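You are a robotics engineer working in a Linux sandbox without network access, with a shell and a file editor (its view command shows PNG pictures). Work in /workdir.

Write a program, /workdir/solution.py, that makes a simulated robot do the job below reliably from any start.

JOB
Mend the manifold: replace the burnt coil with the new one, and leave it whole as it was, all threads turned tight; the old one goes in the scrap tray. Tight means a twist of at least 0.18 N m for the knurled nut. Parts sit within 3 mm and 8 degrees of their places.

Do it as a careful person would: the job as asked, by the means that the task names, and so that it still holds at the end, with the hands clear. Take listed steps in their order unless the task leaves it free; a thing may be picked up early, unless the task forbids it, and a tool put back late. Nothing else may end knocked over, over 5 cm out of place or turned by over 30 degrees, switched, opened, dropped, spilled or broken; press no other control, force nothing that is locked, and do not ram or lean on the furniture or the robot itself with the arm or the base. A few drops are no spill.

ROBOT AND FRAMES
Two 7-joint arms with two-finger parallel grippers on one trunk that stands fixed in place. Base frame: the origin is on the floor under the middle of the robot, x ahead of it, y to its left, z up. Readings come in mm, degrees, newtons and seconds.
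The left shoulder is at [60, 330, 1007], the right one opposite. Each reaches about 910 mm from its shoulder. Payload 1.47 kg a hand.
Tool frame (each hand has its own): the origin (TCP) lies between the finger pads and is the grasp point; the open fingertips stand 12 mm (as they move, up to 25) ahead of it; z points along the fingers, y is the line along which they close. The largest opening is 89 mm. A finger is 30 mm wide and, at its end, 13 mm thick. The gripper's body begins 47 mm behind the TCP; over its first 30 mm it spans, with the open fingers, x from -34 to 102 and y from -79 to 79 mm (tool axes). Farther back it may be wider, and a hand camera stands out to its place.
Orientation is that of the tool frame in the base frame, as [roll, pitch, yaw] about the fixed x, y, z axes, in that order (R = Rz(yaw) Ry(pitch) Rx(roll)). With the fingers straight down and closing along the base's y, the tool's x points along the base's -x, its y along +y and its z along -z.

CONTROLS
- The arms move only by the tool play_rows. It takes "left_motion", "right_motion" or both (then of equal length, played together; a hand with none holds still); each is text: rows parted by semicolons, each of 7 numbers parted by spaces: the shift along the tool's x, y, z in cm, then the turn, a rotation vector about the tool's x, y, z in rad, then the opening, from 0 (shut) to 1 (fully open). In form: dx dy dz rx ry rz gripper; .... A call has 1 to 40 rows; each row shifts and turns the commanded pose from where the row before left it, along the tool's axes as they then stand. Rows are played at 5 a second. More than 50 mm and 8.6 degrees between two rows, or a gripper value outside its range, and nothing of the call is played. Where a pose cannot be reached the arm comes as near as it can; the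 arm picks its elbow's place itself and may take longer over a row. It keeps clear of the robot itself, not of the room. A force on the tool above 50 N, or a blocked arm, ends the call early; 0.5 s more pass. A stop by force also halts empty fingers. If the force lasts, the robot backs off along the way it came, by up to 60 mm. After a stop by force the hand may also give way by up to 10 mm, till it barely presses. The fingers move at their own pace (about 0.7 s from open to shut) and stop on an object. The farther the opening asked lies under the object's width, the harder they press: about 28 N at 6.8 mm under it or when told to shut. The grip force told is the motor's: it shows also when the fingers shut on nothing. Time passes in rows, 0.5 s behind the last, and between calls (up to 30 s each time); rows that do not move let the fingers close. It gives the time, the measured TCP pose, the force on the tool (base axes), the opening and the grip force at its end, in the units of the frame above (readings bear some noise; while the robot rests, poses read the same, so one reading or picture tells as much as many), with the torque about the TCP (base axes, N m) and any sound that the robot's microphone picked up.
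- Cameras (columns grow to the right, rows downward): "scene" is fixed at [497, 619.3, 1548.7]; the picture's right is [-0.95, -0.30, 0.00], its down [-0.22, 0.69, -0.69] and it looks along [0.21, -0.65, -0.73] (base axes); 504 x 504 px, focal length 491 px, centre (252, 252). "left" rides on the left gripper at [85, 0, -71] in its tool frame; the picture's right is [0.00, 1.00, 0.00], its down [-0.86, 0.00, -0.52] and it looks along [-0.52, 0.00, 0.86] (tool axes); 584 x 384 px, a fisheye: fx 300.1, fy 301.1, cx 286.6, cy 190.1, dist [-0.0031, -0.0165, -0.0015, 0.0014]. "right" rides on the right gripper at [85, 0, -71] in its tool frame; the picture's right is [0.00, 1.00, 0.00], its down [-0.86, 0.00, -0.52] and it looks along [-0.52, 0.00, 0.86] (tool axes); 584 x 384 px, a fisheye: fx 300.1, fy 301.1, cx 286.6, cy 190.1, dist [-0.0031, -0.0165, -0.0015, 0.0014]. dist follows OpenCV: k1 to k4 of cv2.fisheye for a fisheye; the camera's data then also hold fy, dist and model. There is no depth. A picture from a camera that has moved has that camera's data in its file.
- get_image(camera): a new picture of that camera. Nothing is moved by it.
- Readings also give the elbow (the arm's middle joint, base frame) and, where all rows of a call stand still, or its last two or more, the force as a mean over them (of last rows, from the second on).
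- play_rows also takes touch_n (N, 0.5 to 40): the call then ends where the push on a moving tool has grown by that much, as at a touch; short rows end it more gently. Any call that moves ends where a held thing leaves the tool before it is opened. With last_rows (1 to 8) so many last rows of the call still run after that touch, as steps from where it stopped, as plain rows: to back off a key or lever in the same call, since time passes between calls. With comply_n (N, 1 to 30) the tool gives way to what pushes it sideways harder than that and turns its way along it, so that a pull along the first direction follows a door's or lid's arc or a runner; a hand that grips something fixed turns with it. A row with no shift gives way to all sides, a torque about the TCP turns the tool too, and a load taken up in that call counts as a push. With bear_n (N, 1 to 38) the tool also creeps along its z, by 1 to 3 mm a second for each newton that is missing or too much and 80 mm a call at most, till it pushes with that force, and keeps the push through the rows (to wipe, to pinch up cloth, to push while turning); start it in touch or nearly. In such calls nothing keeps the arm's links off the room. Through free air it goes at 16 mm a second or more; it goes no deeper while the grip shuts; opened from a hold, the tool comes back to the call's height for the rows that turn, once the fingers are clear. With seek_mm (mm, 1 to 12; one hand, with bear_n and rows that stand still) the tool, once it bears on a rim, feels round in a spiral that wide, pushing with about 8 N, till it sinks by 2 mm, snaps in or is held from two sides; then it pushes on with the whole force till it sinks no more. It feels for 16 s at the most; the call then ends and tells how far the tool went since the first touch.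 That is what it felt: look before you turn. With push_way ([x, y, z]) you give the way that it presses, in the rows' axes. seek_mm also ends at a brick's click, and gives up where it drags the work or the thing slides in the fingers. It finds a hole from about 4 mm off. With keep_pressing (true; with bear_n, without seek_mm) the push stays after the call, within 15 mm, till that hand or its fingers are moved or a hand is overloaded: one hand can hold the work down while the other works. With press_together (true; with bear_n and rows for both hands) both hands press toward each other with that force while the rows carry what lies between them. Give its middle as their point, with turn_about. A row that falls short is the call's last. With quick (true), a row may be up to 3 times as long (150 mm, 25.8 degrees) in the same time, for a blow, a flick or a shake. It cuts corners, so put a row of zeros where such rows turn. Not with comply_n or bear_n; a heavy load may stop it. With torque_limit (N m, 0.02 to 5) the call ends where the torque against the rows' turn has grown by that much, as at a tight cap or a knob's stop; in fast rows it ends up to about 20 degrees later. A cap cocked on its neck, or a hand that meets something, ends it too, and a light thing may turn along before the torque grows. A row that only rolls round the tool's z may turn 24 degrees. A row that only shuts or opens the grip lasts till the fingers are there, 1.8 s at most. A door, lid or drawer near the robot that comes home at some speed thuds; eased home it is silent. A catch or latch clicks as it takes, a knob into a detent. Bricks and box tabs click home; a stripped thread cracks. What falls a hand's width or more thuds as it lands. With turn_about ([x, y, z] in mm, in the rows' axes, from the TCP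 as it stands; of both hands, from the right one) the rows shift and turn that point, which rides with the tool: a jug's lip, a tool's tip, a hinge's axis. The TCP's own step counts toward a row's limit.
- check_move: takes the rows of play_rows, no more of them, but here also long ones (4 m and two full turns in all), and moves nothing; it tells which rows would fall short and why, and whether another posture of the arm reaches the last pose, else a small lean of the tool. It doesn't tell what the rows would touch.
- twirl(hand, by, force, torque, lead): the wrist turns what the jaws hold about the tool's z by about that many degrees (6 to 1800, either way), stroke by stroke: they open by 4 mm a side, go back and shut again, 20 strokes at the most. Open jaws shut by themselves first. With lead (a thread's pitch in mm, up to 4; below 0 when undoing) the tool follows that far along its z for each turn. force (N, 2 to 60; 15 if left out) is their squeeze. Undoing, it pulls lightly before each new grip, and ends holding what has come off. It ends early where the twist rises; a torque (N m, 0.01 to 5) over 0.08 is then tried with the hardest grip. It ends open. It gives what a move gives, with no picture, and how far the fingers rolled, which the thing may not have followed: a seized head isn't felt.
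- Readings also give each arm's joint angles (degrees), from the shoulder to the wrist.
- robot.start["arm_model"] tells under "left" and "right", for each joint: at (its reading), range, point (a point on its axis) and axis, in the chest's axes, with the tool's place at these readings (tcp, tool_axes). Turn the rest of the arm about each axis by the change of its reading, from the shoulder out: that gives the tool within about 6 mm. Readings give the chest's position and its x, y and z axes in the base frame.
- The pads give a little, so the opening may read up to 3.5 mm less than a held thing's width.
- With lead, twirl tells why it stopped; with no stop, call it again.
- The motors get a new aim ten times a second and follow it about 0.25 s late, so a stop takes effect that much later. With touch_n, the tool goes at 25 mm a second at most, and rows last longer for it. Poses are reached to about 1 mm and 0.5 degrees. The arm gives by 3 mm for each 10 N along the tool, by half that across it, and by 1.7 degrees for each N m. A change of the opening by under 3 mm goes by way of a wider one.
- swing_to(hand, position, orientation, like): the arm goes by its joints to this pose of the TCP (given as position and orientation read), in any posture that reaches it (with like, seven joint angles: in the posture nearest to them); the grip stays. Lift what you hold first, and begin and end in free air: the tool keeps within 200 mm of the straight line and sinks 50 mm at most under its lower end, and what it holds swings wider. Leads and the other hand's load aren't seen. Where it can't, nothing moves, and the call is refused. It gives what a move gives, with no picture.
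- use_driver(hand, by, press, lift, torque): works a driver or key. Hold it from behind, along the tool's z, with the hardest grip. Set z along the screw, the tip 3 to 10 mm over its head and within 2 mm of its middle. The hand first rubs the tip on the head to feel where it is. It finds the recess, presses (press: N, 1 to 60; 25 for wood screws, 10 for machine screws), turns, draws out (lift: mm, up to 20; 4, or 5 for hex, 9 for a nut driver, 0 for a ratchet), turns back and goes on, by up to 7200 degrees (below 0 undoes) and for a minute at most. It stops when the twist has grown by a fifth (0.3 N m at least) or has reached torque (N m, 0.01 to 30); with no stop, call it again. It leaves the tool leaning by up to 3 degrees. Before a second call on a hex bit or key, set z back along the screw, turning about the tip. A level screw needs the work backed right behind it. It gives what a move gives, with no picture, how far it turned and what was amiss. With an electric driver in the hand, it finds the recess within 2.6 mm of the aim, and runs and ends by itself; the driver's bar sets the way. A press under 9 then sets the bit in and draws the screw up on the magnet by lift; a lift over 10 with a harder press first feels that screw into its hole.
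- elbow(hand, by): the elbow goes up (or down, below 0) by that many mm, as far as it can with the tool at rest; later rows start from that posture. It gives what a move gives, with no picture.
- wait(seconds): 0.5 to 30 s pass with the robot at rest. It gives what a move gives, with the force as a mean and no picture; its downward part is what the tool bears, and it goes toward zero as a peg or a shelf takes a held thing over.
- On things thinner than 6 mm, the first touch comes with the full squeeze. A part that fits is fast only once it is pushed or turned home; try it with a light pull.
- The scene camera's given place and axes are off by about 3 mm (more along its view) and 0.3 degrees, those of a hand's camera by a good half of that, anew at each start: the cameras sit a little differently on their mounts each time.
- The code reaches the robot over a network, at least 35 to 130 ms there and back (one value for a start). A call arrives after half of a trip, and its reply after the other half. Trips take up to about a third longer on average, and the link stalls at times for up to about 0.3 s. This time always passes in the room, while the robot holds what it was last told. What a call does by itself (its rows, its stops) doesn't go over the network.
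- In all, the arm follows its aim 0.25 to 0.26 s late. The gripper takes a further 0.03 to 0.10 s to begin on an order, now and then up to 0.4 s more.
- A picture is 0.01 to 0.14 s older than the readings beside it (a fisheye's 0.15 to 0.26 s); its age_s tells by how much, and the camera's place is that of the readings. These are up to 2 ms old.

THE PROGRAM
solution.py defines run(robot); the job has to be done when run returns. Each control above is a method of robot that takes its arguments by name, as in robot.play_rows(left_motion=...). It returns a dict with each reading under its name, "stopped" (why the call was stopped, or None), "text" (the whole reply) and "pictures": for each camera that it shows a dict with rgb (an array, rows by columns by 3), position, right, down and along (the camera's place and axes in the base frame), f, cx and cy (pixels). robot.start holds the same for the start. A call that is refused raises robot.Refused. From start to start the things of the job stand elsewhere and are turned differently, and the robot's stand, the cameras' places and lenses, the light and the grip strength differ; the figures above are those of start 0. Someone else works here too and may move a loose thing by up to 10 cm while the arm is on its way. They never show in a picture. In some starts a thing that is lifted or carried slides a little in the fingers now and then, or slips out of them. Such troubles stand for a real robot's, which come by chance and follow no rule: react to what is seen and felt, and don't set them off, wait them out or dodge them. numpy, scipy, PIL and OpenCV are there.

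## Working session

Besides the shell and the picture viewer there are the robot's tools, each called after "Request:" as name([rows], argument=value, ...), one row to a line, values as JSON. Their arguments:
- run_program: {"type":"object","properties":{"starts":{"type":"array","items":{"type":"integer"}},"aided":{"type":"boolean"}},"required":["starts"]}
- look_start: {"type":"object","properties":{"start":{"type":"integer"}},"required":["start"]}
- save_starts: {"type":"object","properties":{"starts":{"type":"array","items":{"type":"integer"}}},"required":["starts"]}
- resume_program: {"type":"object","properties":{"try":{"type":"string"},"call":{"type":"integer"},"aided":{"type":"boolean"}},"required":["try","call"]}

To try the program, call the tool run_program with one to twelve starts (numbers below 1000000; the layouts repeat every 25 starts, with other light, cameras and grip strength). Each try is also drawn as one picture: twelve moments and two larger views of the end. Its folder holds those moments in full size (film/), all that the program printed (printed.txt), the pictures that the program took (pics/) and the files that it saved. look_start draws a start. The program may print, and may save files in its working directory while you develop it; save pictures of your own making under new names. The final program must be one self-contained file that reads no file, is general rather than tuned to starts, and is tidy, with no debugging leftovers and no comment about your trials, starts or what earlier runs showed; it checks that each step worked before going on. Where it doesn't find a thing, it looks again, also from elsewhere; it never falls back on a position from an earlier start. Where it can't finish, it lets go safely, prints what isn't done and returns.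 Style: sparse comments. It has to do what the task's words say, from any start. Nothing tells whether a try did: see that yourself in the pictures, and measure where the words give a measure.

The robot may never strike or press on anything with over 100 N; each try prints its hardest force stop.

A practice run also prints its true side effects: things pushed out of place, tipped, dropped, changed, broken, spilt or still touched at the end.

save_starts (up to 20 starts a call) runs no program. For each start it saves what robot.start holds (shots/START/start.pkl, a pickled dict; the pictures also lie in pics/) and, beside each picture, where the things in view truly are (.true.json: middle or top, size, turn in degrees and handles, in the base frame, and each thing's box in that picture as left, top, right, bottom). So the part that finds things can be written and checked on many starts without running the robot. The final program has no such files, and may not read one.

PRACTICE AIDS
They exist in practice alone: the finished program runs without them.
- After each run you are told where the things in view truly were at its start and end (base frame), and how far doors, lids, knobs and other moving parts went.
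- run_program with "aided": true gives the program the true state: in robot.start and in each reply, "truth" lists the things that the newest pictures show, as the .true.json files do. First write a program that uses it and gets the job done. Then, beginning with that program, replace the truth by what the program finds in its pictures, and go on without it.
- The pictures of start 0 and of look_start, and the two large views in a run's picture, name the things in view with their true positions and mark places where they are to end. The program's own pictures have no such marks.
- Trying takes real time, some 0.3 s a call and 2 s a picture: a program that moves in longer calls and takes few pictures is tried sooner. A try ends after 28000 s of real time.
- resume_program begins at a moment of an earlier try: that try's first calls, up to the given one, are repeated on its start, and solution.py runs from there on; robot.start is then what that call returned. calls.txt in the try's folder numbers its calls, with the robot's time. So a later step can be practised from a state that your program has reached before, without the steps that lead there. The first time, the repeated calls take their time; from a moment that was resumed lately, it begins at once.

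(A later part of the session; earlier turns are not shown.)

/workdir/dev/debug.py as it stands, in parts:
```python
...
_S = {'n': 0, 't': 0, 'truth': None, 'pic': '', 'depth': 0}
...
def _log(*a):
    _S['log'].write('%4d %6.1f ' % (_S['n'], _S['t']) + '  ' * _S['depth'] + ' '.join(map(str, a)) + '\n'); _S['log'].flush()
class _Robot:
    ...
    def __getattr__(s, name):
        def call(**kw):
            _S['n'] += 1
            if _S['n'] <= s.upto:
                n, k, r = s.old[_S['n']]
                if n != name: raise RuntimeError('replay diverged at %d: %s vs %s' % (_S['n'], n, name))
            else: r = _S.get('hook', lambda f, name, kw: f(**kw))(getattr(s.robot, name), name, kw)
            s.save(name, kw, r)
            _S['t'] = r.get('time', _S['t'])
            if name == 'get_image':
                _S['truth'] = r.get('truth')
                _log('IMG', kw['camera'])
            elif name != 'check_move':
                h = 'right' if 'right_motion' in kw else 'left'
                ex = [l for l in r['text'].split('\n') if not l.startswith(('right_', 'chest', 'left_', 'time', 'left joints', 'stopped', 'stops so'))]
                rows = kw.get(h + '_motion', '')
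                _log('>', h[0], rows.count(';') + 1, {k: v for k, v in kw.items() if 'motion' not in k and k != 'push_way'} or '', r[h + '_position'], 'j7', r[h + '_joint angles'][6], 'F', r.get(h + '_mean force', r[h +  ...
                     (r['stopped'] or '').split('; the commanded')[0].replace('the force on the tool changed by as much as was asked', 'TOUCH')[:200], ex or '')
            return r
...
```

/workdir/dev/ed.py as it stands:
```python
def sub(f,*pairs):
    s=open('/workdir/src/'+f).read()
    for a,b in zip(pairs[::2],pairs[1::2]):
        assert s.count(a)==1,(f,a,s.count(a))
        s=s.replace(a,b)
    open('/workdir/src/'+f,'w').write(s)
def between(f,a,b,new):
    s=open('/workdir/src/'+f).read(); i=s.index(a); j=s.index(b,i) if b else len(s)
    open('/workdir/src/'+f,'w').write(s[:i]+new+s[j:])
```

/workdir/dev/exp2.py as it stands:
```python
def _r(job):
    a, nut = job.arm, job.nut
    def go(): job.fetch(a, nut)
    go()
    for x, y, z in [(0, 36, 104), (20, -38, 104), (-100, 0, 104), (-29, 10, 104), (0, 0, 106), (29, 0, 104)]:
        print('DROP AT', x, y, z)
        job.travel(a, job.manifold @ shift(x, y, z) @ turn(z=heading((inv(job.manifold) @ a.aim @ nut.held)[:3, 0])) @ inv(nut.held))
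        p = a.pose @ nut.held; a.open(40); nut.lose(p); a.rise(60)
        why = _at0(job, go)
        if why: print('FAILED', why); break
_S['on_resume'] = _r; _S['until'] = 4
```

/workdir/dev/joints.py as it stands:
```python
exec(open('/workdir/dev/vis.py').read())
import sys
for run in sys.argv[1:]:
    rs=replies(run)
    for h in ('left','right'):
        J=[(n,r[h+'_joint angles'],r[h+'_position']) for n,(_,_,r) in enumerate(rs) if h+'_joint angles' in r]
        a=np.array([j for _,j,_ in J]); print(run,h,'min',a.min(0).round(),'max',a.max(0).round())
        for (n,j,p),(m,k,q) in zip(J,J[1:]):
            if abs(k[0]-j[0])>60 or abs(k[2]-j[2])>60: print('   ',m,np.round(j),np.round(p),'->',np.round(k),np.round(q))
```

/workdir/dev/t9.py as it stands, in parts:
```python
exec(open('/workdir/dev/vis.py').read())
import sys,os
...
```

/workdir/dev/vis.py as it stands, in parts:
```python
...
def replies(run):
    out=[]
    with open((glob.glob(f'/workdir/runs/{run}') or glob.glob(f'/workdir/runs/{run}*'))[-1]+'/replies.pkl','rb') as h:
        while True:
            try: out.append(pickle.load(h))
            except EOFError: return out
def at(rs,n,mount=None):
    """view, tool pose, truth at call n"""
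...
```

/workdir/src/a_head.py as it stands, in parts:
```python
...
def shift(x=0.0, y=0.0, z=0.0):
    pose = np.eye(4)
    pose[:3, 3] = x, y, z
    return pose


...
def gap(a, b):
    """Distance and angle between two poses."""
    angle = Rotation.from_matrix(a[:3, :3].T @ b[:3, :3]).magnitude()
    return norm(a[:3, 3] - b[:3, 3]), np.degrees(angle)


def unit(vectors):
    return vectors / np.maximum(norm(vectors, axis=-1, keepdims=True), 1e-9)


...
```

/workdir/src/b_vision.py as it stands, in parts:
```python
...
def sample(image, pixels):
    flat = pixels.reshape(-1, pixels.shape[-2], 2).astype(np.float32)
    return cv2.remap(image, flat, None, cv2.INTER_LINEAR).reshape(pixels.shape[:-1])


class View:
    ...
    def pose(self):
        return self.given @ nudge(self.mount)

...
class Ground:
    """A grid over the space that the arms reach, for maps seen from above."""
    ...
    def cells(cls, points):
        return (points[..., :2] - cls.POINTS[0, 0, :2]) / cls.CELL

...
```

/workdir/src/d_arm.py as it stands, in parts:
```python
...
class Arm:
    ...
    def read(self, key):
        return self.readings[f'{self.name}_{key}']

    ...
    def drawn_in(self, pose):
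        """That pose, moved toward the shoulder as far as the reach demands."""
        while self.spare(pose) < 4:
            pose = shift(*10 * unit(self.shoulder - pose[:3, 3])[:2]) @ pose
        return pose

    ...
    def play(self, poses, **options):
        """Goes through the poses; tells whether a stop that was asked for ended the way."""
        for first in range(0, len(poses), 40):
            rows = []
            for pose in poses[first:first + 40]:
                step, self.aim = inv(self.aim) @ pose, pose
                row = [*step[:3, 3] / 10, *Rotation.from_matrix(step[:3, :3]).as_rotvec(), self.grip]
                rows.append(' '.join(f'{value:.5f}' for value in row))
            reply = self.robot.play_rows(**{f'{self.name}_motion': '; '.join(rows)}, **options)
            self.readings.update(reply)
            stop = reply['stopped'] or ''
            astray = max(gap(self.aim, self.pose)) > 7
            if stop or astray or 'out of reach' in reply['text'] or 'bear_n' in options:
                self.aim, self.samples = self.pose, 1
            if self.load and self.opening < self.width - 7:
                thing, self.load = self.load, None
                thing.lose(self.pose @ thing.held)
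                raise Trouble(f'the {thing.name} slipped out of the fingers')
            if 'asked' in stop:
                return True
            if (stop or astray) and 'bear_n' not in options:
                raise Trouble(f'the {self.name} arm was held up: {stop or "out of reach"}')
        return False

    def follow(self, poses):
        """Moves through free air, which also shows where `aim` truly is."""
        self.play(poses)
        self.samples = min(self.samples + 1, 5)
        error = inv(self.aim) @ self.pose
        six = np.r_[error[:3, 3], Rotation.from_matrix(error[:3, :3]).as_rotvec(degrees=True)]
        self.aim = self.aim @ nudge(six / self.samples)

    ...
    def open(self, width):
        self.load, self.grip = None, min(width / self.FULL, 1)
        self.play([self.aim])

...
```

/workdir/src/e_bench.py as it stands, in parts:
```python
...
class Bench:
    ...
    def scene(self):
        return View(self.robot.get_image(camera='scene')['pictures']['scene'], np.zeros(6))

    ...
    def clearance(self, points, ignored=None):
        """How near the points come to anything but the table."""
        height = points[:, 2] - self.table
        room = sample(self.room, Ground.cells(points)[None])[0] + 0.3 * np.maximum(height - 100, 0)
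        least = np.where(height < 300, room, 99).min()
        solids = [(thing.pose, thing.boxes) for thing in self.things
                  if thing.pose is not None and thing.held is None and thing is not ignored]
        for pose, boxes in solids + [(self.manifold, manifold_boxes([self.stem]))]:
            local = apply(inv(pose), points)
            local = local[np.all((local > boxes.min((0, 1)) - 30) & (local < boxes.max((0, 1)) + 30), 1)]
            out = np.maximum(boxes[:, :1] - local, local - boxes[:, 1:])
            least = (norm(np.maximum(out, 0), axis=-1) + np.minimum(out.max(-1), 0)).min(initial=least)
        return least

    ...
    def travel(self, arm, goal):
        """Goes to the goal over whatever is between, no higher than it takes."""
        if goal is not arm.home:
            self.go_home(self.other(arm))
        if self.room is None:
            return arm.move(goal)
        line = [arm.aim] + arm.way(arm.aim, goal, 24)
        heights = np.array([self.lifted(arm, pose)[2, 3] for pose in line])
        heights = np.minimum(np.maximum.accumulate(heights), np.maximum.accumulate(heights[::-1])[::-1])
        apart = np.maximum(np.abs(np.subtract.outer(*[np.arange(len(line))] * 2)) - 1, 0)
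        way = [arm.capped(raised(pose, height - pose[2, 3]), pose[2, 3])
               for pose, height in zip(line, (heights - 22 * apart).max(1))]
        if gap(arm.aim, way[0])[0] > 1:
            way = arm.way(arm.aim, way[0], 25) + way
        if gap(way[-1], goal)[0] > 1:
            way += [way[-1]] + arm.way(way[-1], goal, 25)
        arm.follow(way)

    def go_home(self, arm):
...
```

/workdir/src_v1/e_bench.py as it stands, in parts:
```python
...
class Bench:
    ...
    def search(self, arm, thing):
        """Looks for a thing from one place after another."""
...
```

View /workdir/dev/v.png

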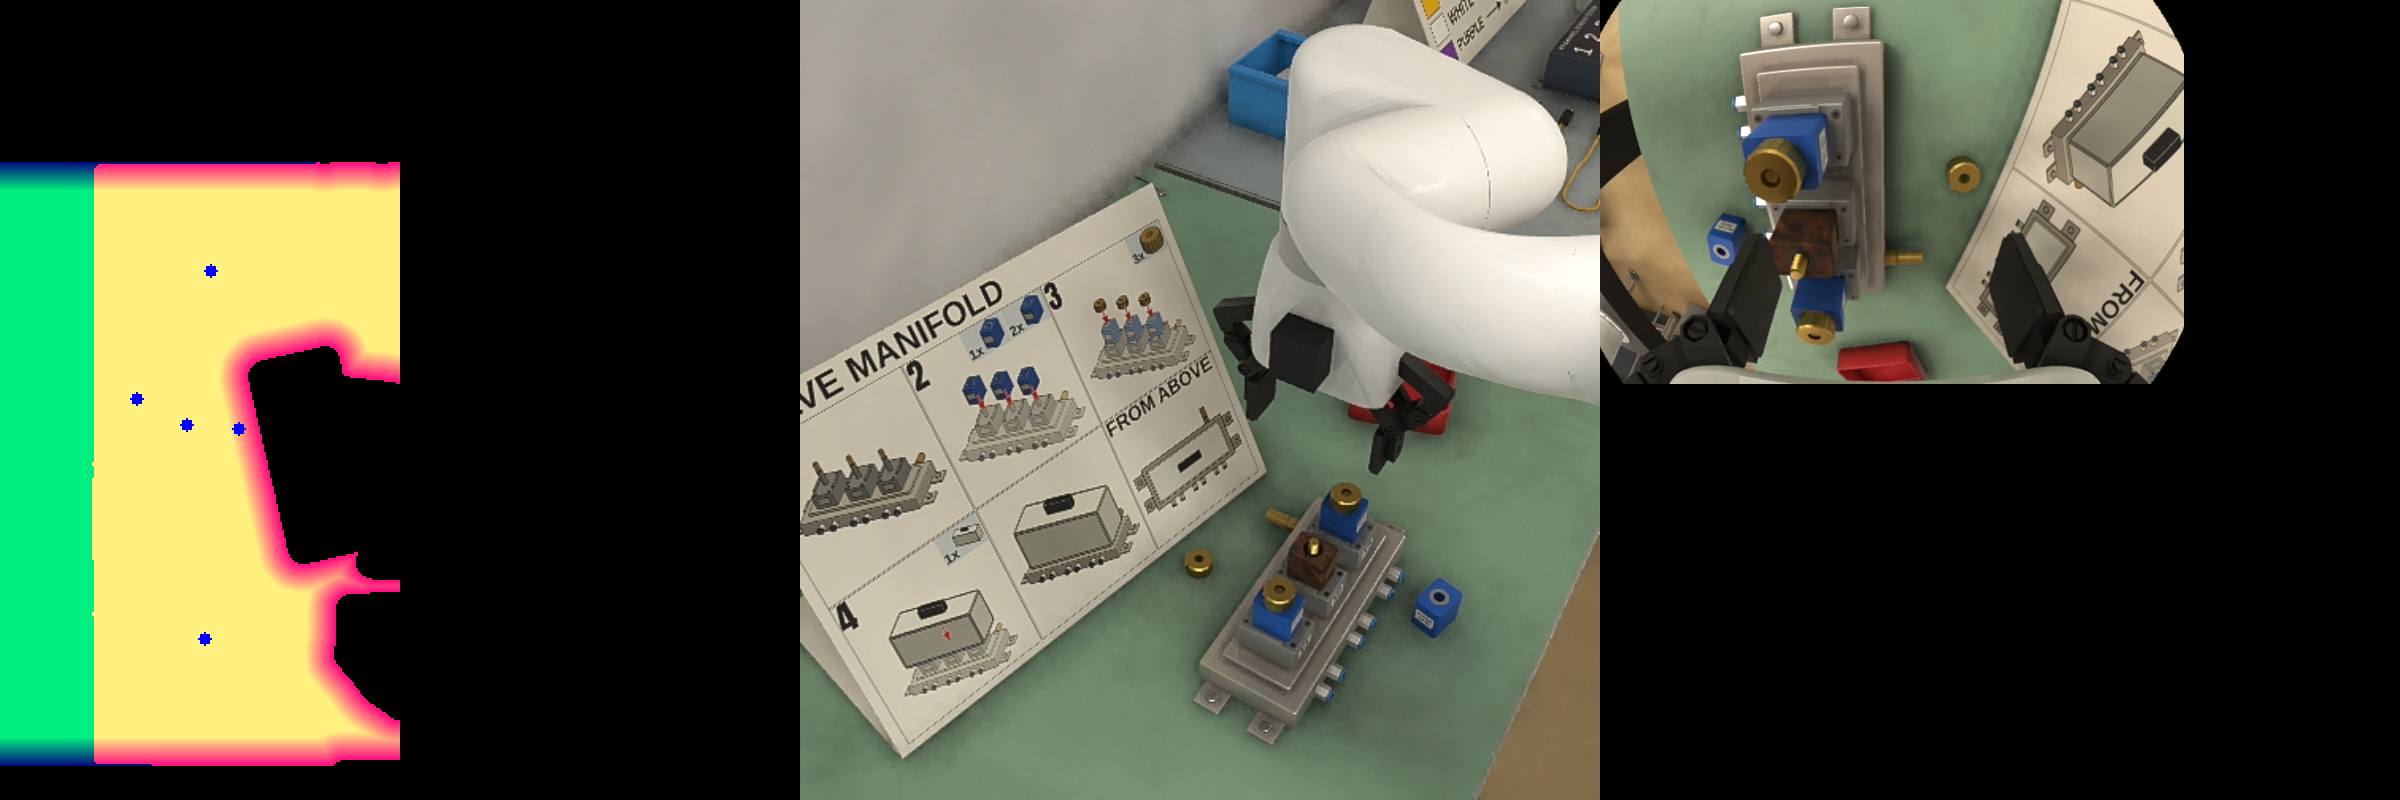

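```bash
cd /workdir && cat > dev/t8.py <<'E'
exec(open('/workdir/dev/vis.py').read())
run='030_start4'; N=142
rs=replies(run); 
sc=at(rs,max(n for n in range(N-106) if rs[n][0]=='get_image' and rs[n][1]['camera']=='scene'))[0]
def ray(u): return sc.pose[:3,:3]@np.r_[(np.array(u)*504/800-sc.centre)/sc.focal,1]
E0=sc.pose[:3,3]
def ground(u): r=ray(u); return E0+r*(740-E0[2])/r[2]
a,b=ground((465,470)),ground((103,756)); e=unit(b-a); r=ray((352,184)); top=E0+r*((a-E0)@e)/(r@e)
print(a,b,top,norm((top-a)[:2])/(top-a)[2])
E
dev/py dev/t8.py
```

```text
[788.79 -79.97 740.  ] [882.33 330.14 740.  ] [ 933.26 -112.92  999.16] 0.5717769074619348
```

```bash
cd /workdir && cat > dev/tmp2.py <<'E'
exec(open('/workdir/dev/ed.py').read())
sub('e_bench.py','''        room = sample(self.room, Ground.cells(points)[None])[0] + 0.3 * np.maximum(height - 100, 0)
''','''        # The instruction card leans back, which leaves a little room at need.
        room, leant = sample(self.room, Ground.cells(np.array([points, points - np.outer(height, (0.45, 0, 0))])))
        room = np.maximum(room + 0.3 * np.maximum(height - 100, 0), np.minimum(leant, 3))
''')
E
python3 dev/tmp2.py; dev/py dev/t8.py >/dev/null; EXP=dev/exp2.py dev/build 021_start4 106
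```

```text
1739 solution.py
```

Request:
resume_program(try="021_start4", call=106, aided=true)

```text
start 4: the program ran to its end; ended at 1757 s after 993 calls; force stops 0; side effects: vb nut on the floor; picture: runs/031_start4/film.png
truly, at the start (base frame, mm): coil middle [675.0, 108.0, 812.0], turned -90.0 degrees; new coil middle [577.0, -2.0, 756.0], turned 166.0 degrees; coil middle [675.0, -8.0, 812.0], turned -90.0 degrees; clear hood middle [675.0, 50.0, 819.0], turned -90.0 degrees; knurled nut middle [675.0, 108.0, 834.0], turned -90.0 degrees; knurled nut middle [675.0, 50.0, 834.0], turned -90.0 degrees; knurled nut middle [675.0, -8.0, 834.0], turned -90.0 degrees; burnt coil middle [675.0, 50.0, 812.0], turned -90.0 degrees; scrap tray top [721.0, -255.0, 744.0], turned -73.0 degrees; scrap tray middle [721.0, -255.0, 757.0], turned -73.0 degrees
truly, at the end (base frame, mm): coil middle [675.0, 108.0, 812.0], turned -90.0 degrees; new coil middle [552.0, -11.0, 756.0], turned -153.0 degrees; coil middle [675.0, -8.0, 812.0], turned -90.0 degrees; clear hood middle [711.0, 478.0, 795.0], turned -90.0 degrees; knurled nut middle [675.0, 108.0, 834.0], turned -90.0 degrees; knurled nut middle [-541.0, 323.0, 13.0], turned -5.0 degrees; knurled nut middle [675.0, -8.0, 834.0], turned -90.0 degrees; burnt coil middle [675.0, 50.0, 812.0], turned -90.0 degrees; scrap tray top [721.0, -255.0, 744.0], turned -73.0 degrees
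DROP AT 0 36 104
  found nut (765.9 52.7 739.7 y-1.8 t0.0) ERR [ 0.87 -0.31  0.45] yaw 0.0 tilt 0.0/0
143 227s TROUBLE the left arm was held up: out of reach
158 244s TROUBLE the left arm was held up: out of reach
  found nut (766.7 57.8 739.7 y108.6 t0.0) ERR [ 0.74 -0.21  0.45] yaw 0.0 tilt 0.0/0
DROP AT 20 -38 104
387 603s TROUBLE the nut is nowhere to be seen
565 895s TROUBLE the nut is nowhere to be seen
742 1181s TROUBLE the nut is nowhere to be seen
919 1465s TROUBLE the nut is nowhere to be seen
1096 1748s TROUBLE the nut is nowhere to be seen
FAILED the nut is nowhere to be seen
Not done: put the burnt coil in the tray (skipped); fit the new coil (not reached); fit and tighten the nut (not reached); put the hood back (not reached).
calls 1099 time 1757 cpu 150
```

```bash
cd /workdir && W=230 dev/lg 031_start4 141 215 all | grep -v -e 'fit (' | head -90
```

```text
 141 219.4 recognise nut . [768. 52. 745.65]
 141 219.4 = recognise (765.9 52.7 739.7 y-1.8 t0.0) nut ERR [ 0.87 -0.31 0.45] yaw 0.0 tilt 0.0/0
 141 219.4 = locate True nut (765.9 52.7 739.7 y-1.8 t0.0) ERR [ 0.87 -0.31 0.45] yaw 0.0 tilt 0.0/0
 141 219.4 choose_grasp left nut
 141 219.4 = choose_grasp (left (764.1 54.3 769.0 y-41.8 t170.0) 48 False) 
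 142 224.2 > l 1 [723.2,69.4,870.7] j7 109.4 F [0.32,-0.17,0.09] tz 0.0 w 47.8 0.0 
 143 226.6 > l 20 [729.4,67.3,864.4] j7 85.2 F [0.4,-1.0,0.4] tz 0.01 w 47.8 0.1 [left hand out of reach,approached as far as the arm can: row 5 (row 5: the arm is stretched; short by 3.0 mm and 4.0 degrees)]
 143 226.6 TROUBLE the left arm was held up: out of reach
 143 226.6 STATE 5
 143 226.6 make_safe
 144 227.6 > l 1 [729.4,67.3,864.5] j7 85.2 F [0.0,0.0,0.12] tz -0.04 w 58.1 0.1 
 145 228.3 > l 1 [729.4,67.3,864.4] j7 85.2 F [0.09,-0.4,-0.11] tz -0.01 w 58.1 0.0 
 145 228.3 fetch left nut
 145 228.3 locate nut
 145 228.3 choose_grasp left nut
 145 228.3 = choose_grasp (left (764.1 54.3 769.0 y-41.8 t170.0) 48 False) 
 146 230.1 > l 1 [729.4,67.3,864.5] j7 85.2 F [0.0,0.13,0.13] tz 0.0 w 47.8 0.1 
 147 234.2 > l 17 [764.4,53.8,838.4] j7 -19.8 F [0.2,-0.3,0.7] tz 0.0 w 47.8 0.1 
 147 234.2 sight left nut
 148 235.0 > l 1 [764.3,53.9,837.9] j7 -19.8 F [0.09,-0.15,0.37] tz 0.03 w 47.8 0.1 
 149 235.0 = sight 0.77 nut (765.5 53.4 739.7 y-1.8 t0.0) ERR [0.5 0.37 0.45] yaw 0.0 tilt 0.0/0
 149 235.0 grasp left nut (763.7 55.0 769.0 y-41.8 t170.0) 26 True
 150 236.1 > l 2 [764.4,55.5,800.5] j7 -19.9 F [-0.8,0.4,0.1] tz 0.02 w 47.8 0.0 
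 151 238.5 > l 9 {touch_n: 3.0} [764.3,55.6,769.6] j7 -20.0 F [0.5,0.5,0.0] tz -0.01 w 47.8 0.0 
 151 238.5 sight left nut
 152 239.3 > l 1 [764.4,55.6,769.9] j7 -20.0 F [-0.17,-0.24,-0.11] tz 0.02 w 47.8 0.1 
 153 239.3 = sight 0.15 nut (765.6 53.5 739.7 y-1.8 t0.0) ERR [0.56 0.51 0.45] yaw 0.0 tilt 0.0/0
 154 240.6 > l 1 [764.4,55.4,770.1] j7 -20.0 F [0.06,-0.2,0.07] tz 0.02 w 25.3 28.3 
 155 241.4 > l 1 [764.4,55.4,770.1] j7 -20.0 F [0.09,-0.5,0.38] tz 0.02 w 25.3 27.7 
 156 241.4 park left left
 156 241.4 set_down left (670.4 249.4 769.5 y-41.8 t170.0) 739.65
 157 241.4 STATE 5
 157 241.4 make_safe
 157 241.4 park left
 157 241.4 set_down left (670.4 253.4 769.5 y-41.8 t170.0) 739.65
 158 243.6 > l 2 [765.1,59.5,770.2] j7 -20.3 F [0.1,-0.1,2.7] tz 0.03 w 25.3 27.8 
 158 243.6 TROUBLE the left arm was held up: out of reach
 159 244.6 > l 38 {touch_n: 3.0} [765.0,59.7,770.2] j7 -20.3 F [-0.5,0.3,1.6] tz 0.02 w 25.3 27.8 @2 TOUCH 
 159 244.6 release left
 160 245.6 > l 1 [764.2,59.1,770.1] j7 -20.2 F [-0.09,-0.3,0.27] tz 0.01 w 41.6 0.0 
 161 247.0 > l 4 [762.1,60.2,839.4] j7 -20.0 F [0.3,-0.7,0.1] tz -0.02 w 41.6 0.0 
 162 248.0 > l 1 [762.1,60.2,839.3] j7 -20.0 F [0.29,-0.07,0.05] tz 0.0 w 51.5 0.1 
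 163 249.1 > l 2 [764.2,59.2,871.8] j7 -20.3 F [0.2,0.2,-0.4] tz 0.02 w 51.5 0.0 
 163 249.1 fetch left nut
 163 249.1 locate nut
 164 250.3 > l 1 [764.2,59.2,871.8] j7 -20.3 F [-0.08,-0.1,0.13] tz 0.01 w 88.4 0.0 
 165 252.5 > l 8 [693.2,86.2,989.2] j7 -65.7 F [-0.3,-0.8,-1.1] tz 0.0 w 88.4 0.1 
 166 253.3 > l 1 [693.1,86.1,990.9] j7 -65.5 F [-0.24,-0.34,0.47] tz -0.01 w 88.4 0.0 
 168 256.4 > l 12 [691.1,86.6,989.3] j7 22.2 F [0.2,0.5,0.7] tz 0.01 w 88.4 0.1 
 169 257.2 > l 1 [691.4,86.9,989.6] j7 22.0 F [-0.22,0.12,-0.08] tz 0.01 w 88.4 0.1 
 171 260.3 > l 12 [692.0,86.6,990.3] j7 109.0 F [1.1,0.7,-0.3] tz -0.02 w 88.4 0.1 
 172 261.1 > l 1 [692.0,86.5,990.2] j7 108.9 F [0.2,-0.09,0.1] tz -0.01 w 88.4 0.1 
 175 263.3 > l 1 [692.0,86.6,990.2] j7 108.9 F [0.15,-0.1,0.24] tz 0.05 w 88.4 0.0 
 176 265.8 > l 9 [722.8,73.8,872.4] j7 108.9 F [0.3,-0.2,0.4] tz -0.02 w 88.4 0.1 
 177 266.6 > l 1 [722.8,73.8,872.4] j7 108.9 F [-0.31,0.2,-0.25] tz -0.01 w 88.4 0.0 
 179 270.4 > l 14 [722.2,73.5,877.2] j7 22.1 F [-0.1,-0.1,-0.1] tz -0.01 w 88.4 0.1 
 180 271.2 > l 1 [722.1,73.5,877.1] j7 22.1 F [-0.08,0.0,0.2] tz -0.01 w 88.4 0.0 
 182 274.6 > l 13 [722.9,72.7,872.2] j7 -65.2 F [0.1,-0.6,-0.3] tz -0.02 w 88.4 0.1 
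 183 275.4 > l 1 [722.9,72.8,872.0] j7 -65.0 F [-0.15,-0.02,0.11] tz 0.02 w 88.4 0.1 
 184 275.4 recognise nut . [768. 56. 745.65]
 184 275.4 = recognise (766.7 57.8 739.7 y108.6 t0.0) nut ERR [ 0.74 -0.21 0.45] yaw 0.0 tilt 0.0/0
 184 275.4 = locate True nut (766.7 57.8 739.7 y108.6 t0.0) ERR [ 0.74 -0.21 0.45] yaw 0.0 tilt 0.0/0
 184 275.4 choose_grasp left nut
 184 275.4 = choose_grasp (left (764.5 60.6 769.8 y-51.4 t165.0) 48 False) 
 185 279.0 > l 1 [722.9,72.8,872.0] j7 -65.0 F [-0.13,-0.05,-0.19] tz 0.04 w 48.5 0.0 
 186 282.4 > l 14 [764.0,62.2,840.9] j7 -31.9 F [0.6,0.4,1.2] tz -0.02 w 48.5 0.1 
 186 282.4 grasp left nut (764.5 60.6 769.8 y-51.4 t165.0) 26 False
 187 283.4 > l 2 [764.2,61.0,802.7] j7 -32.2 F [-1.0,0.1,0.9] tz 0.0 w 48.5 0.1 
 188 285.8 > l 9 {touch_n: 3.0} [765.9,60.5,771.6] j7 -32.0 F [-0.5,-0.4,-0.5] tz -0.02 w 48.5 0.0 
 189 287.3 > l 1 [765.8,60.4,771.5] j7 -32.0 F [0.06,-0.22,-0.08] tz -0.01 w 25.5 27.8 
 190 288.1 > l 1 [765.8,60.4,771.5] j7 -32.0 F [-0.03,-0.16,0.13] tz -0.02 w 25.5 27.3 
 191 288.1 park left left
 191 288.1 set_down left (670.4 250.0 770.9 y-51.4 t165.1) 739.65
 192 293.1 > l 17 [671.4,247.7,800.0] j7 -50.4 F [0.9,0.1,-0.6] tz -0.01 w 25.5 27.8 
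 193 295.7 > l 13 {touch_n: 3.0} [671.3,250.4,770.8] j7 -51.0 F [0.7,-0.1,0.4] tz 0.03 w 25.5 27.9 @10 TOUCH 
 194 296.4 > l 1 [671.3,250.4,770.8] j7 -51.0 F [0.5,-0.13,0.22] tz -0.01 w 25.5 27.5 
 195 296.4 = check_hold 2.91 nut held (3.7 -0.0 -30.0 y-20.4 t12.3) ERR [ 0.74 -0.6 0.66] yaw 0.0 tilt 2.6/0
 195 296.4 release left 739.65
 196 297.8 > l 1 [671.7,249.2,770.8] j7 -50.9 F [0.05,-0.02,0.0] tz 0.03 w 42.1 0.1 
 197 299.2 > l 4 [669.3,249.4,841.0] j7 -50.1 F [-1.1,0.2,1.1] tz -0.03 w 42.1 0.0 
 197 299.2 = set_down True 
 197 299.2 locate nut
 197 299.2 choose_grasp left nut
 197 299.2 = choose_grasp (left (673.9 247.2 766.8 y-51.1 t180.0) 48 True) 
 198 300.2 > l 1 [669.6,249.4,841.3] j7 -50.2 F [0.12,-0.04,0.24] tz 0.0 w 48.1 0.0 
 199 301.8 > l 5 [673.3,247.8,838.1] j7 -39.3 F [0.3,0.4,0.9] tz -0.03 w 48.1 0.0 
 199 301.8 sight left nut
 200 302.5 > l 1 [673.1,247.7,837.8] j7 -39.3 F [0.14,0.06,-0.23] tz 0.03 w 48.1 0.0 
 201 302.5 = sight 1.66 nut (673.2 248.7 739.7 y108.9 t0.0) ERR [0.21 0.66 0.45] yaw 0.0 tilt 0.0/0
 201 302.5 grasp left nut (673.2 248.7 766.8 y-51.1 t180.0) 26 True
```

```bash
cd /workdir && cat > dev/tmp2.py <<'E'
exec(open('/workdir/dev/ed.py').read())
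sub('e_bench.py',"np.minimum(leant, 3))","0.15 * leant)",
"line = [arm.aim] + arm.way(arm.aim, goal, 24)","line = [arm.aim, *map(arm.drawn_in, arm.way(arm.aim, goal, 24)[:-1]), goal]",
'''        if gap(arm.aim, way[0])[0] > 1:
            way = arm.way(arm.aim, way[0], 25) + way
        if gap(way[-1], goal)[0] > 1:
            way += [way[-1]] + arm.way(way[-1], goal, 25)
        arm.follow(way)
''','''        poses = arm.way(arm.aim, way[0], 25)
        for pose in way[1:]:
            poses += arm.way(poses[-1], pose, 40)
        if gap(way[-1], goal)[0] > 1:
            poses += [way[-1]] + arm.way(way[-1], goal, 25)
        arm.follow(poses)
''')
sub('d_arm.py',"shift(*10 * unit(self.shoulder","shift(*3 * unit(self.shoulder",
'''            rows = []
            for pose in poses[first:first + 40]:
                step, self.aim = inv(self.aim) @ pose, pose
''','''            rows, aim = [], self.aim
            for pose in poses[first:first + 40]:
                step, aim = inv(aim) @ pose, pose
''','''            self.readings.update(reply)
            stop = reply['stopped'] or ''
''','''            self.readings.update(reply)
            self.aim, stop = aim, reply['stopped'] or ''
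''')
E
python3 dev/tmp2.py; python3 - <<'E'
s=open('/workdir/dev/debug.py').read()
s=s.replace("""            else: r = _S.get('hook', lambda f, name, kw: f(**kw))(getattr(s.robot, name), name, kw)
""","""            else:
                try: r = _S.get('hook', lambda f, name, kw: f(**kw))(getattr(s.robot, name), name, kw)
                except s.Refused as e:
                    print(_S['n'], 'REFUSED', name, str(e)[:150]); _log('REFUSED', name, e); _S['n'] -= 1; raise
""")
open('/workdir/dev/debug.py','w').write(s)
E
dev/build
```

```text
1732 solution.py
```

Request:
run_program(starts=[1,2,3,6,8,10,11,12], aided=true)

```text
start 1: the program ran to its end; ended at 430 s after 269 calls; force stops 0; side effects: none; picture: runs/032_start1/film.png
truly, at the start (base frame, mm): coil middle [675.0, 208.0, 812.0], turned -90.0 degrees; new coil middle [724.0, 350.0, 756.0], turned 73.0 degrees; coil middle [675.0, 92.0, 812.0], turned -90.0 degrees; clear hood middle [675.0, 150.0, 819.0], turned -90.0 degrees; knurled nut middle [675.0, 208.0, 834.0], turned -90.0 degrees; knurled nut middle [675.0, 150.0, 834.0], turned -90.0 degrees; knurled nut middle [675.0, 92.0, 834.0], turned -90.0 degrees; burnt coil middle [675.0, 150.0, 812.0], turned -90.0 degrees; scrap tray top [638.0, -126.0, 744.0], turned -60.0 degrees; scrap tray middle [638.0, -126.0, 757.0], turned -60.0 degrees
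truly, at the end (base frame, mm): coil middle [675.0, 208.0, 812.0], turned -90.0 degrees; new coil middle [675.0, 150.0, 812.0], turned 87.0 degrees; coil middle [675.0, 92.0, 812.0], turned -90.0 degrees; clear hood middle [676.0, 149.0, 819.0], turned -90.0 degrees; knurled nut middle [675.0, 208.0, 834.0], turned -90.0 degrees; knurled nut middle [675.0, 150.0, 834.0], turned -156.0 degrees; knurled nut middle [675.0, 92.0, 834.0], turned -90.0 degrees; burnt coil middle [637.0, -128.0, 760.0], turned 15.0 degrees; scrap tray top [638.0, -126.0, 744.0], turned -60.0 degrees
  found nut (631.8 343.0 739.5 y73.8 t0.0) ERR [-0.21  0.98  0.26] yaw 0.0 tilt 0.0/0
The manifold is mended.
calls 269 time 430 cpu 25

start 2: the program ran to its end; ended at 441 s after 278 calls; force stops 0; side effects: none; picture: runs/032_start2/film.png
truly, at the start (base frame, mm): coil middle [725.0, 208.0, 812.0], turned -90.0 degrees; new coil middle [733.0, 338.0, 756.0], turned 124.0 degrees; coil middle [725.0, 92.0, 812.0], turned -90.0 degrees; clear hood middle [725.0, 150.0, 819.0], turned -90.0 degrees; knurled nut middle [725.0, 208.0, 834.0], turned -90.0 degrees; knurled nut middle [725.0, 150.0, 834.0], turned -90.0 degrees; knurled nut middle [725.0, 92.0, 834.0], turned -90.0 degrees; burnt coil middle [725.0, 150.0, 812.0], turned -90.0 degrees; scrap tray top [719.0, -103.0, 744.0], turned -66.0 degrees; scrap tray middle [719.0, -103.0, 757.0], turned -66.0 degrees
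truly, at the end (base frame, mm): coil middle [725.0, 208.0, 812.0], turned -90.0 degrees; new coil middle [725.0, 150.0, 812.0], turned 87.0 degrees; coil middle [725.0, 92.0, 812.0], turned -90.0 degrees; clear hood middle [725.0, 149.0, 819.0], turned -90.0 degrees; knurled nut middle [725.0, 208.0, 834.0], turned -90.0 degrees; knurled nut middle [725.0, 150.0, 834.0], turned 55.0 degrees; knurled nut middle [725.0, 92.0, 834.0], turned -90.0 degrees; burnt coil middle [719.0, -104.0, 760.0], turned -14.0 degrees; scrap tray top [719.0, -103.0, 744.0], turned -66.0 degrees
  found burnt coil (720.0 -104.7 779.7 y-14.5 t178.0) ERR [ 1.47 -1.03  3.75] yaw -0.5 tilt 178.0/0
The manifold is mended.
calls 278 time 441 cpu 30

start 3: the program ran to its end; ended at 496 s after 347 calls; force stops 0; side effects: none; picture: runs/032_start3/film.png
truly, at the start (base frame, mm): coil middle [675.0, 308.0, 812.0], turned -90.0 degrees; new coil middle [748.0, 466.0, 756.0], turned 102.0 degrees; coil middle [675.0, 192.0, 812.0], turned -90.0 degrees; clear hood middle [675.0, 250.0, 819.0], turned -90.0 degrees; knurled nut middle [675.0, 308.0, 834.0], turned -90.0 degrees; knurled nut middle [675.0, 250.0, 834.0], turned -90.0 degrees; knurled nut middle [675.0, 192.0, 834.0], turned -90.0 degrees; burnt coil middle [675.0, 250.0, 812.0], turned -90.0 degrees; scrap tray top [711.0, 17.0, 744.0], turned -60.0 degrees; scrap tray middle [711.0, 17.0, 757.0], turned -60.0 degrees
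truly, at the end (base frame, mm): coil middle [675.0, 308.0, 812.0], turned -90.0 degrees; new coil middle [676.0, 250.0, 812.0], turned 87.0 degrees; coil middle [675.0, 192.0, 812.0], turned -90.0 degrees; clear hood middle [675.0, 250.0, 819.0], turned -90.0 degrees; knurled nut middle [675.0, 308.0, 834.0], turned -90.0 degrees; knurled nut middle [675.0, 250.0, 834.0], turned -164.0 degrees; knurled nut middle [675.0, 192.0, 834.0], turned -90.0 degrees; burnt coil middle [713.0, 18.0, 760.0], turned -150.0 degrees; scrap tray top [711.0, 17.0, 744.0], turned -60.0 degrees
32 49s TROUBLE the hood slipped out of the fingers
  found hood (675.9 251.3 763.5 y-90.2 t0.0) ERR [-0.11  0.34  0.04] yaw -0.2 tilt 0.0/0
195 280s TROUBLE the nut slipped out of the fingers
  found nut (656.9 444.4 739.5 y88.9 t0.0) ERR [-0.08  0.35  0.27] yaw 0.0 tilt 0.0/0
225 318s TROUBLE the fingers missed the nut
  found nut (740.2 449.0 739.5 y165.8 t0.0) ERR [0.19 0.01 0.27] yaw 0.0 tilt 0.0/0
The manifold is mended.
calls 347 time 496 cpu 37

start 6: the program ran to its end; ended at 435 s after 274 calls; force stops 0; side effects: none; picture: runs/032_start6/film.png
truly, at the start (base frame, mm): coil middle [675.0, 108.0, 812.0], turned -90.0 degrees; new coil middle [643.0, 332.0, 756.0], turned -46.0 degrees; coil middle [675.0, -8.0, 812.0], turned -90.0 degrees; clear hood middle [675.0, 50.0, 819.0], turned -90.0 degrees; knurled nut middle [675.0, 108.0, 834.0], turned -90.0 degrees; knurled nut middle [675.0, 50.0, 834.0], turned -90.0 degrees; knurled nut middle [675.0, -8.0, 834.0], turned -90.0 degrees; burnt coil middle [675.0, 50.0, 812.0], turned -90.0 degrees; scrap tray top [736.0, -207.0, 744.0], turned -80.0 degrees; scrap tray middle [736.0, -207.0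, 757.0], turned -80.0 degrees
truly, at the end (base frame, mm): coil middle [675.0, 108.0, 812.0], turned -90.0 degrees; new coil middle [675.0, 50.0, 812.0], turned -88.0 degrees; coil middle [675.0, -8.0, 812.0], turned -90.0 degrees; clear hood middle [675.0, 50.0, 819.0], turned -90.0 degrees; knurled nut middle [675.0, 108.0, 834.0], turned -90.0 degrees; knurled nut middle [675.0, 50.0, 834.0], turned -150.0 degrees; knurled nut middle [675.0, -8.0, 834.0], turned -90.0 degrees; burnt coil middle [739.0, -206.0, 760.0], turned -91.0 degrees
The manifold is mended.
calls 274 time 434 cpu 25

start 8: the program ran to its end; ended at 449 s after 286 calls; force stops 0; side effects: none; picture: runs/032_start8/film.png
truly, at the start (base frame, mm): coil middle [675.0, 208.0, 812.0], turned -90.0 degrees; new coil middle [537.0, 152.0, 756.0], turned 39.0 degrees; coil middle [675.0, 92.0, 812.0], turned -90.0 degrees; clear hood middle [675.0, 150.0, 819.0], turned -90.0 degrees; knurled nut middle [675.0, 208.0, 834.0], turned -90.0 degrees; knurled nut middle [675.0, 150.0, 834.0], turned -90.0 degrees; knurled nut middle [675.0, 92.0, 834.0], turned -90.0 degrees; burnt coil middle [675.0, 150.0, 812.0], turned -90.0 degrees; scrap tray top [692.0, -151.0, 744.0], turned -53.0 degrees; scrap tray middle [692.0, -151.0, 757.0], turned -53.0 degrees
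truly, at the end (base frame, mm): coil middle [675.0, 208.0, 812.0], turned -90.0 degrees; new coil middle [675.0, 150.0, 812.0], turned 87.0 degrees; coil middle [675.0, 92.0, 812.0], turned -90.0 degrees; clear hood middle [676.0, 151.0, 819.0], turned -90.0 degrees; knurled nut middle [675.0, 208.0, 834.0], turned -90.0 degrees; knurled nut middle [675.0, 150.0, 834.0], turned -81.0 degrees; knurled nut middle [675.0, 92.0, 834.0], turned -90.0 degrees; burnt coil middle [678.0, -137.0, 760.0], turned 119.0 degrees; scrap tray top [692.0, -151.0, 744.0], turned -53.0 degrees
  found burnt coil (678.1 -137.2 771.9 y119.9 t178.5) ERR [ 0.37 -0.49 -4.1 ] yaw 0.9 tilt 178.5/0
The manifold is mended.
calls 286 time 449 cpu 30

start 10: the program ran to its end; ended at 476 s after 307 calls; force stops 0; side effects: none; picture: runs/032_start10/film.png
truly, at the start (base frame, mm): coil middle [675.0, 158.0, 812.0], turned -90.0 degrees; new coil middle [627.0, 296.0, 756.0], turned -108.0 degrees; coil middle [675.0, 42.0, 812.0], turned -90.0 degrees; clear hood middle [675.0, 100.0, 819.0], turned -90.0 degrees; knurled nut middle [675.0, 158.0, 834.0], turned -90.0 degrees; knurled nut middle [675.0, 100.0, 834.0], turned -90.0 degrees; knurled nut middle [675.0, 42.0, 834.0], turned -90.0 degrees; burnt coil middle [675.0, 100.0, 812.0], turned -90.0 degrees; scrap tray top [667.0, -191.0, 744.0], turned -72.0 degrees; scrap tray middle [667.0, -191.0, 757.0], turned -72.0 degrees
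truly, at the end (base frame, mm): coil middle [675.0, 158.0, 812.0], turned -90.0 degrees; new coil middle [675.0, 100.0, 812.0], turned -93.0 degrees; coil middle [675.0, 42.0, 812.0], turned -90.0 degrees; clear hood middle [675.0, 101.0, 819.0], turned -90.0 degrees; knurled nut middle [675.0, 158.0, 834.0], turned -90.0 degrees; knurled nut middle [675.0, 100.0, 834.0], turned -162.0 degrees; knurled nut middle [675.0, 42.0, 834.0], turned -90.0 degrees; burnt coil middle [670.0, -191.0, 760.0], turned 105.0 degrees; scrap tray top [667.0, -191.0, 744.0], turned -72.0 degrees
29 57s TROUBLE the hood slipped out of the fingers
  found hood (675.3 91.5 766.6 y-90.5 t0.0) ERR [ 0.33  0.51 -0.94] yaw -0.5 tilt 0.0/2
The manifold is mended.
calls 307 time 476 cpu 33

start 11: the program ran to its end; ended at 388 s after 255 calls; force stops 0; side effects: none; picture: runs/032_start11/film.png
truly, at the start (base frame, mm): coil middle [675.0, 108.0, 812.0], turned -90.0 degrees; new coil middle [568.0, 240.0, 756.0], turned 71.0 degrees; coil middle [675.0, -8.0, 812.0], turned -90.0 degrees; clear hood middle [675.0, 50.0, 819.0], turned -90.0 degrees; knurled nut middle [675.0, 108.0, 834.0], turned -90.0 degrees; knurled nut middle [675.0, 50.0, 834.0], turned -90.0 degrees; knurled nut middle [675.0, -8.0, 834.0], turned -90.0 degrees; burnt coil middle [675.0, 50.0, 812.0], turned -90.0 degrees; scrap tray top [593.0, -175.0, 744.0], turned -122.0 degrees; scrap tray middle [593.0, -175.0, 757.0], turned -122.0 degrees
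truly, at the end (base frame, mm): coil middle [675.0, 108.0, 812.0], turned -90.0 degrees; new coil middle [675.0, 50.0, 812.0], turned 87.0 degrees; coil middle [675.0, -8.0, 812.0], turned -90.0 degrees; clear hood middle [675.0, 49.0, 819.0], turned -90.0 degrees; knurled nut middle [675.0, 108.0, 834.0], turned -90.0 degrees; knurled nut middle [675.0, 50.0, 834.0], turned -151.0 degrees; knurled nut middle [675.0, -8.0, 834.0], turned -90.0 degrees; burnt coil middle [594.0, -175.0, 760.0], turned 150.0 degrees; scrap tray top [593.0, -175.0, 744.0], turned -122.0 degrees
The manifold is mended.
calls 255 time 388 cpu 25

start 12: the program ran to its end; ended at 444 s after 280 calls; force stops 0; side effects: none; picture: runs/032_start12/film.png
truly, at the start (base frame, mm): coil middle [675.0, 308.0, 812.0], turned -90.0 degrees; new coil middle [571.0, 393.0, 756.0], turned -126.0 degrees; coil middle [675.0, 192.0, 812.0], turned -90.0 degrees; clear hood middle [675.0, 250.0, 819.0], turned -90.0 degrees; knurled nut middle [675.0, 308.0, 834.0], turned -90.0 degrees; knurled nut middle [675.0, 250.0, 834.0], turned -90.0 degrees; knurled nut middle [675.0, 192.0, 834.0], turned -90.0 degrees; burnt coil middle [675.0, 250.0, 812.0], turned -90.0 degrees; scrap tray top [699.0, 28.0, 744.0], turned -83.0 degrees
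truly, at the end (base frame, mm): coil middle [675.0, 308.0, 812.0], turned -90.0 degrees; new coil middle [675.0, 250.0, 812.0], turned -93.0 degrees; coil middle [675.0, 192.0, 812.0], turned -90.0 degrees; clear hood middle [675.0, 249.0, 819.0], turned -90.0 degrees; knurled nut middle [675.0, 308.0, 834.0], turned -90.0 degrees; knurled nut middle [675.0, 250.0, 834.0], turned -146.0 degrees; knurled nut middle [675.0, 192.0, 834.0], turned -90.0 degrees; burnt coil middle [700.0, 33.0, 760.0], turned -165.0 degrees; scrap tray top [699.0, 28.0, 744.0], turned -83.0 degrees
161 257s TROUBLE the fingers missed the nut
  found nut (610.7 445.3 739.7 y116.3 t0.0) ERR [-0.32  0.25  0.54] yaw 0.0 tilt 0.0/0
The manifold is mended.
calls 280 time 443 cpu 27
```

```bash
cd /workdir && for r in 2 8; do grep -n -e 'carry_to_tray' -e '= check_hold.*burnt' -e 'sight.*tray (' -e 'set_down' -e 'locate burnt' runs/032_start$r/log.txt | awk -F: '{print $2}' | tr -s ' ' | cut -c1-170 | sed -n '4,30p'; echo; done; dev/py dev/joints.py 032_start1 032_start3 032_start6 032_start12 | cut -c1-200
```

```text
 106 175.0 = set_down True 
 106 175.0 locate burnt coil
 106 175.0 locate burnt coil
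 116 188.1 = check_hold 1.51 burnt coil held (-1.2 -0.2 -37.7 y179.4 t2.1) ERR [-0.01 -0.5 -0.48] yaw -0.8 tilt 2.0/0
 116 188.1 carry_to_tray left
 119 193.4 = sight 2.40 tray (719.3 -103.4 739.6 y113.9 t0.0) ERR [ 0.3 -0.45 0.07] yaw -0.1 tilt 0.0/0
 119 193.4 set_down left (709.8 -101.5 783.5 y-15.2 t162.0) 743.57
 123 198.8 = check_hold 1.64 burnt coil held (-1.0 0.0 -36.9 y179.9 t0.7) ERR [ 0.84 -0.32 0.6 ] yaw -0.3 tilt 18.1/18
 125 201.6 = set_down True 
 127 202.4 = sight 0.32 tray (719.5 -103.7 739.6 y113.9 t0.0) ERR [ 0.55 -0.65 0.07] yaw -0.1 tilt 0.0/0
 127 202.4 = carry_to_tray True 
 127 202.4 locate burnt coil

 106 178.5 = set_down True 
 106 178.5 locate burnt coil
 106 178.5 locate burnt coil
 116 191.4 = check_hold 1.65 burnt coil held (-2.4 -0.1 -37.1 y-0.4 t3.6) ERR [-0.29 0.87 0.1 ] yaw 0.4 tilt 3.6/0
 116 191.4 carry_to_tray left
 119 198.4 = sight 3.65 tray (691.6 -150.8 739.8 y126.7 t0.0) ERR [-0.44 0.25 0.25] yaw -0.3 tilt 0.0/0
 119 198.4 set_down left (674.0 -129.2 783.1 y-60.1 t163.6) 743.75
 123 203.9 = check_hold 1.71 burnt coil held (-0.9 -0.3 -37.0 y0.4 t2.6) ERR [-0.22 0.62 -0.39] yaw 0.5 tilt 19.1/17
 125 207.0 = set_down True 
 127 207.8 = sight 0.11 tray (691.7 -150.7 739.8 y126.7 t0.0) ERR [-0.34 0.3 0.25] yaw -0.3 tilt 0.0/0
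 127 207.8 = carry_to_tray True 
 127 207.8 locate burnt coil

032_start1 left min [ -33.  -43.  -46.   35.  -29.   42. -148.] max [ 83.  69.  36. 121.  25.  92. 148.]
    1 [  83.  -43.  -46.  121.  -29.   92. -135.] [ 397.  237. 1078.] -> [-15.  17. -15.  79.   4.  84.  61.] [ 560.  580. 1070.]
032_start1 right min [ -14.  -10.  -28.   78.   -5.   74. -148.] max [ 57.  18. -16. 116.   5.  85.  60.]
    2 [  57.  -10.  -28.  116.   -5.   74. -148.] [ 444. -132. 1035.] -> [-14.  18. -16.  78.   5.  85.  60.] [ 560. -580. 1070.]
032_start3 left min [ -77.  -28.  -36.   31.  -24.   46. -149.] max [ 34.  68.  49. 119.  24.  91. 149.]
032_start3 right min [ -15.   17.  -14.   78.  -10.   81. -144.] max [ 4. 19. 32. 83.  4. 85. 61.]
032_start6 left min [ -34.  -19.  -30.   44.  -36.   44. -155.] max [ 46.  56.  43. 119.  16.  88. 148.]
032_start6 right min [ -16.  -21.  -50.   54.  -16.   39. -141.] max [ 83.  59.  12. 119.   4.  85.  61.]
    2 [  83.  -21.  -50.  119.  -16.   75. -141.] [ 436. -155. 1032.] -> [-16.  17. -13.  79.   4.  84.  61.] [ 560. -580. 1070.]
032_start12 left min [ -37.  -56.  -42.   32.  -35.   26. -148.] max [ 79.  67.  31. 125.  23. 107. 148.]
    1 [  79.  -56.  -42.  117.  -35.  107. -140.] [ 376.  336. 1117.] -> [-16.  17. -14.  79.   4.  85.  61.] [ 560.  580. 1070.]
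032_start12 right min [ -15.  -10.  -14.   78.    0.   85. -141.] max [ 38.  17.   1. 103.   4.  87.  61.]
```

```bash
cd /workdir && cat > dev/snugs.py <<'E'
import sys,re,glob
for f in sorted(sum((glob.glob(f'/workdir/runs/{a}*/log.txt') for a in sys.argv[1:]),[])):
    L=open(f).read().split('\n'); out=[]; on=False
    for i,l in enumerate(L):
        if re.search(r'\d +snug ',l): on=True; out.append('[%s'%re.findall(r'j7 (\S+)',L[i-1])[0])
        elif '= snug' in l: on=False; out.append('=> %s]'%l.split()[-1])
        elif on and ' tz ' in l: out.append(str(int(round(100*float(re.findall(r' tz (\S+)',l)[0])))))
    print(f.split('/')[-2],*out)
E
python3 dev/snugs.py 032 021
```

```text
021_start0 [-95.7 20 37 36 => 0.31]
021_start16 [78.4 5 -2 3 4 => 0.01] [106.3 36 32 26 => 0.31]
021_start4 [-4.6 1 5 0 4 => 0.02] [-104.4 25 32 42 => 0.32]
021_start5 [20.6 15 21 21 22 24 29 34 => 0.28]
032_start1 [28.8 40 22 25 => 0.30]
032_start10 [-5.2 1 2 3 1 => 0.01] [-88.5 14 22 14 10 19 21 35 32 => 0.28]
032_start11 [34.8 11 17 9 5 15 18 31 39 => 0.30]
032_start12 [29.5 22 37 29 => 0.29]
032_start2 [31.0 19 19 21 35 24 => 0.28]
032_start3 [27.4 5 7 15 24 18 35 36 => 0.30]
032_start6 [31.4 12 13 16 20 26 31 27 => 0.29]
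032_start8 [-4.4 5 4 8 0 -2 3 6 4 0 3 0 3 5 4 => 0.07] [-62.8 17 29 28 36 => 0.32]
```

```bash
cd /workdir && grep -h '= snug' runs/*/log.txt | awk '{print $NF}' | sort | uniq -c | tr -s ' \n' ' '; echo; ls runs | wc -l; python3 dev/snugs.py 00 01 | awk 'NF>12' | cut -c1-200 | head -20; grep -l twirl runs/*/calls.txt | head
```

```text
 1 0 1 0.00 2 0.01 1 0.02 1 0.07 1 0.24 2 0.27 4 0.28 6 0.29 3 0.30 3 0.31 2 0.32 1 0.33 14 False 5 True 
71
015_start1 [16.5 -1 -2 -5 4 -1 0 3 -3 -2 -1 2 9 1 2 2 1 4 0 -1 8 -2 -1 2 0 -3 -3 -7 2 -3 1 -1 -2 1 1 5 1 4 2 5 3 0 -4 -2 4 1 2 0 1 3 0 4 2 -5 -4 2 -4 => False] [10.6 -3 -1 2 3 0 -3 -1 8 1 -2 2 0 4 4 4
016_start6 [-78.2 1 1 2 0 => 0] [-23.8 6 9 16 18 22 29 22 29 23 18 9 7 13 20 => 0.24]
runs/004_start0/calls.txt
runs/005_start0/calls.txt
runs/013_start0/calls.txt
```

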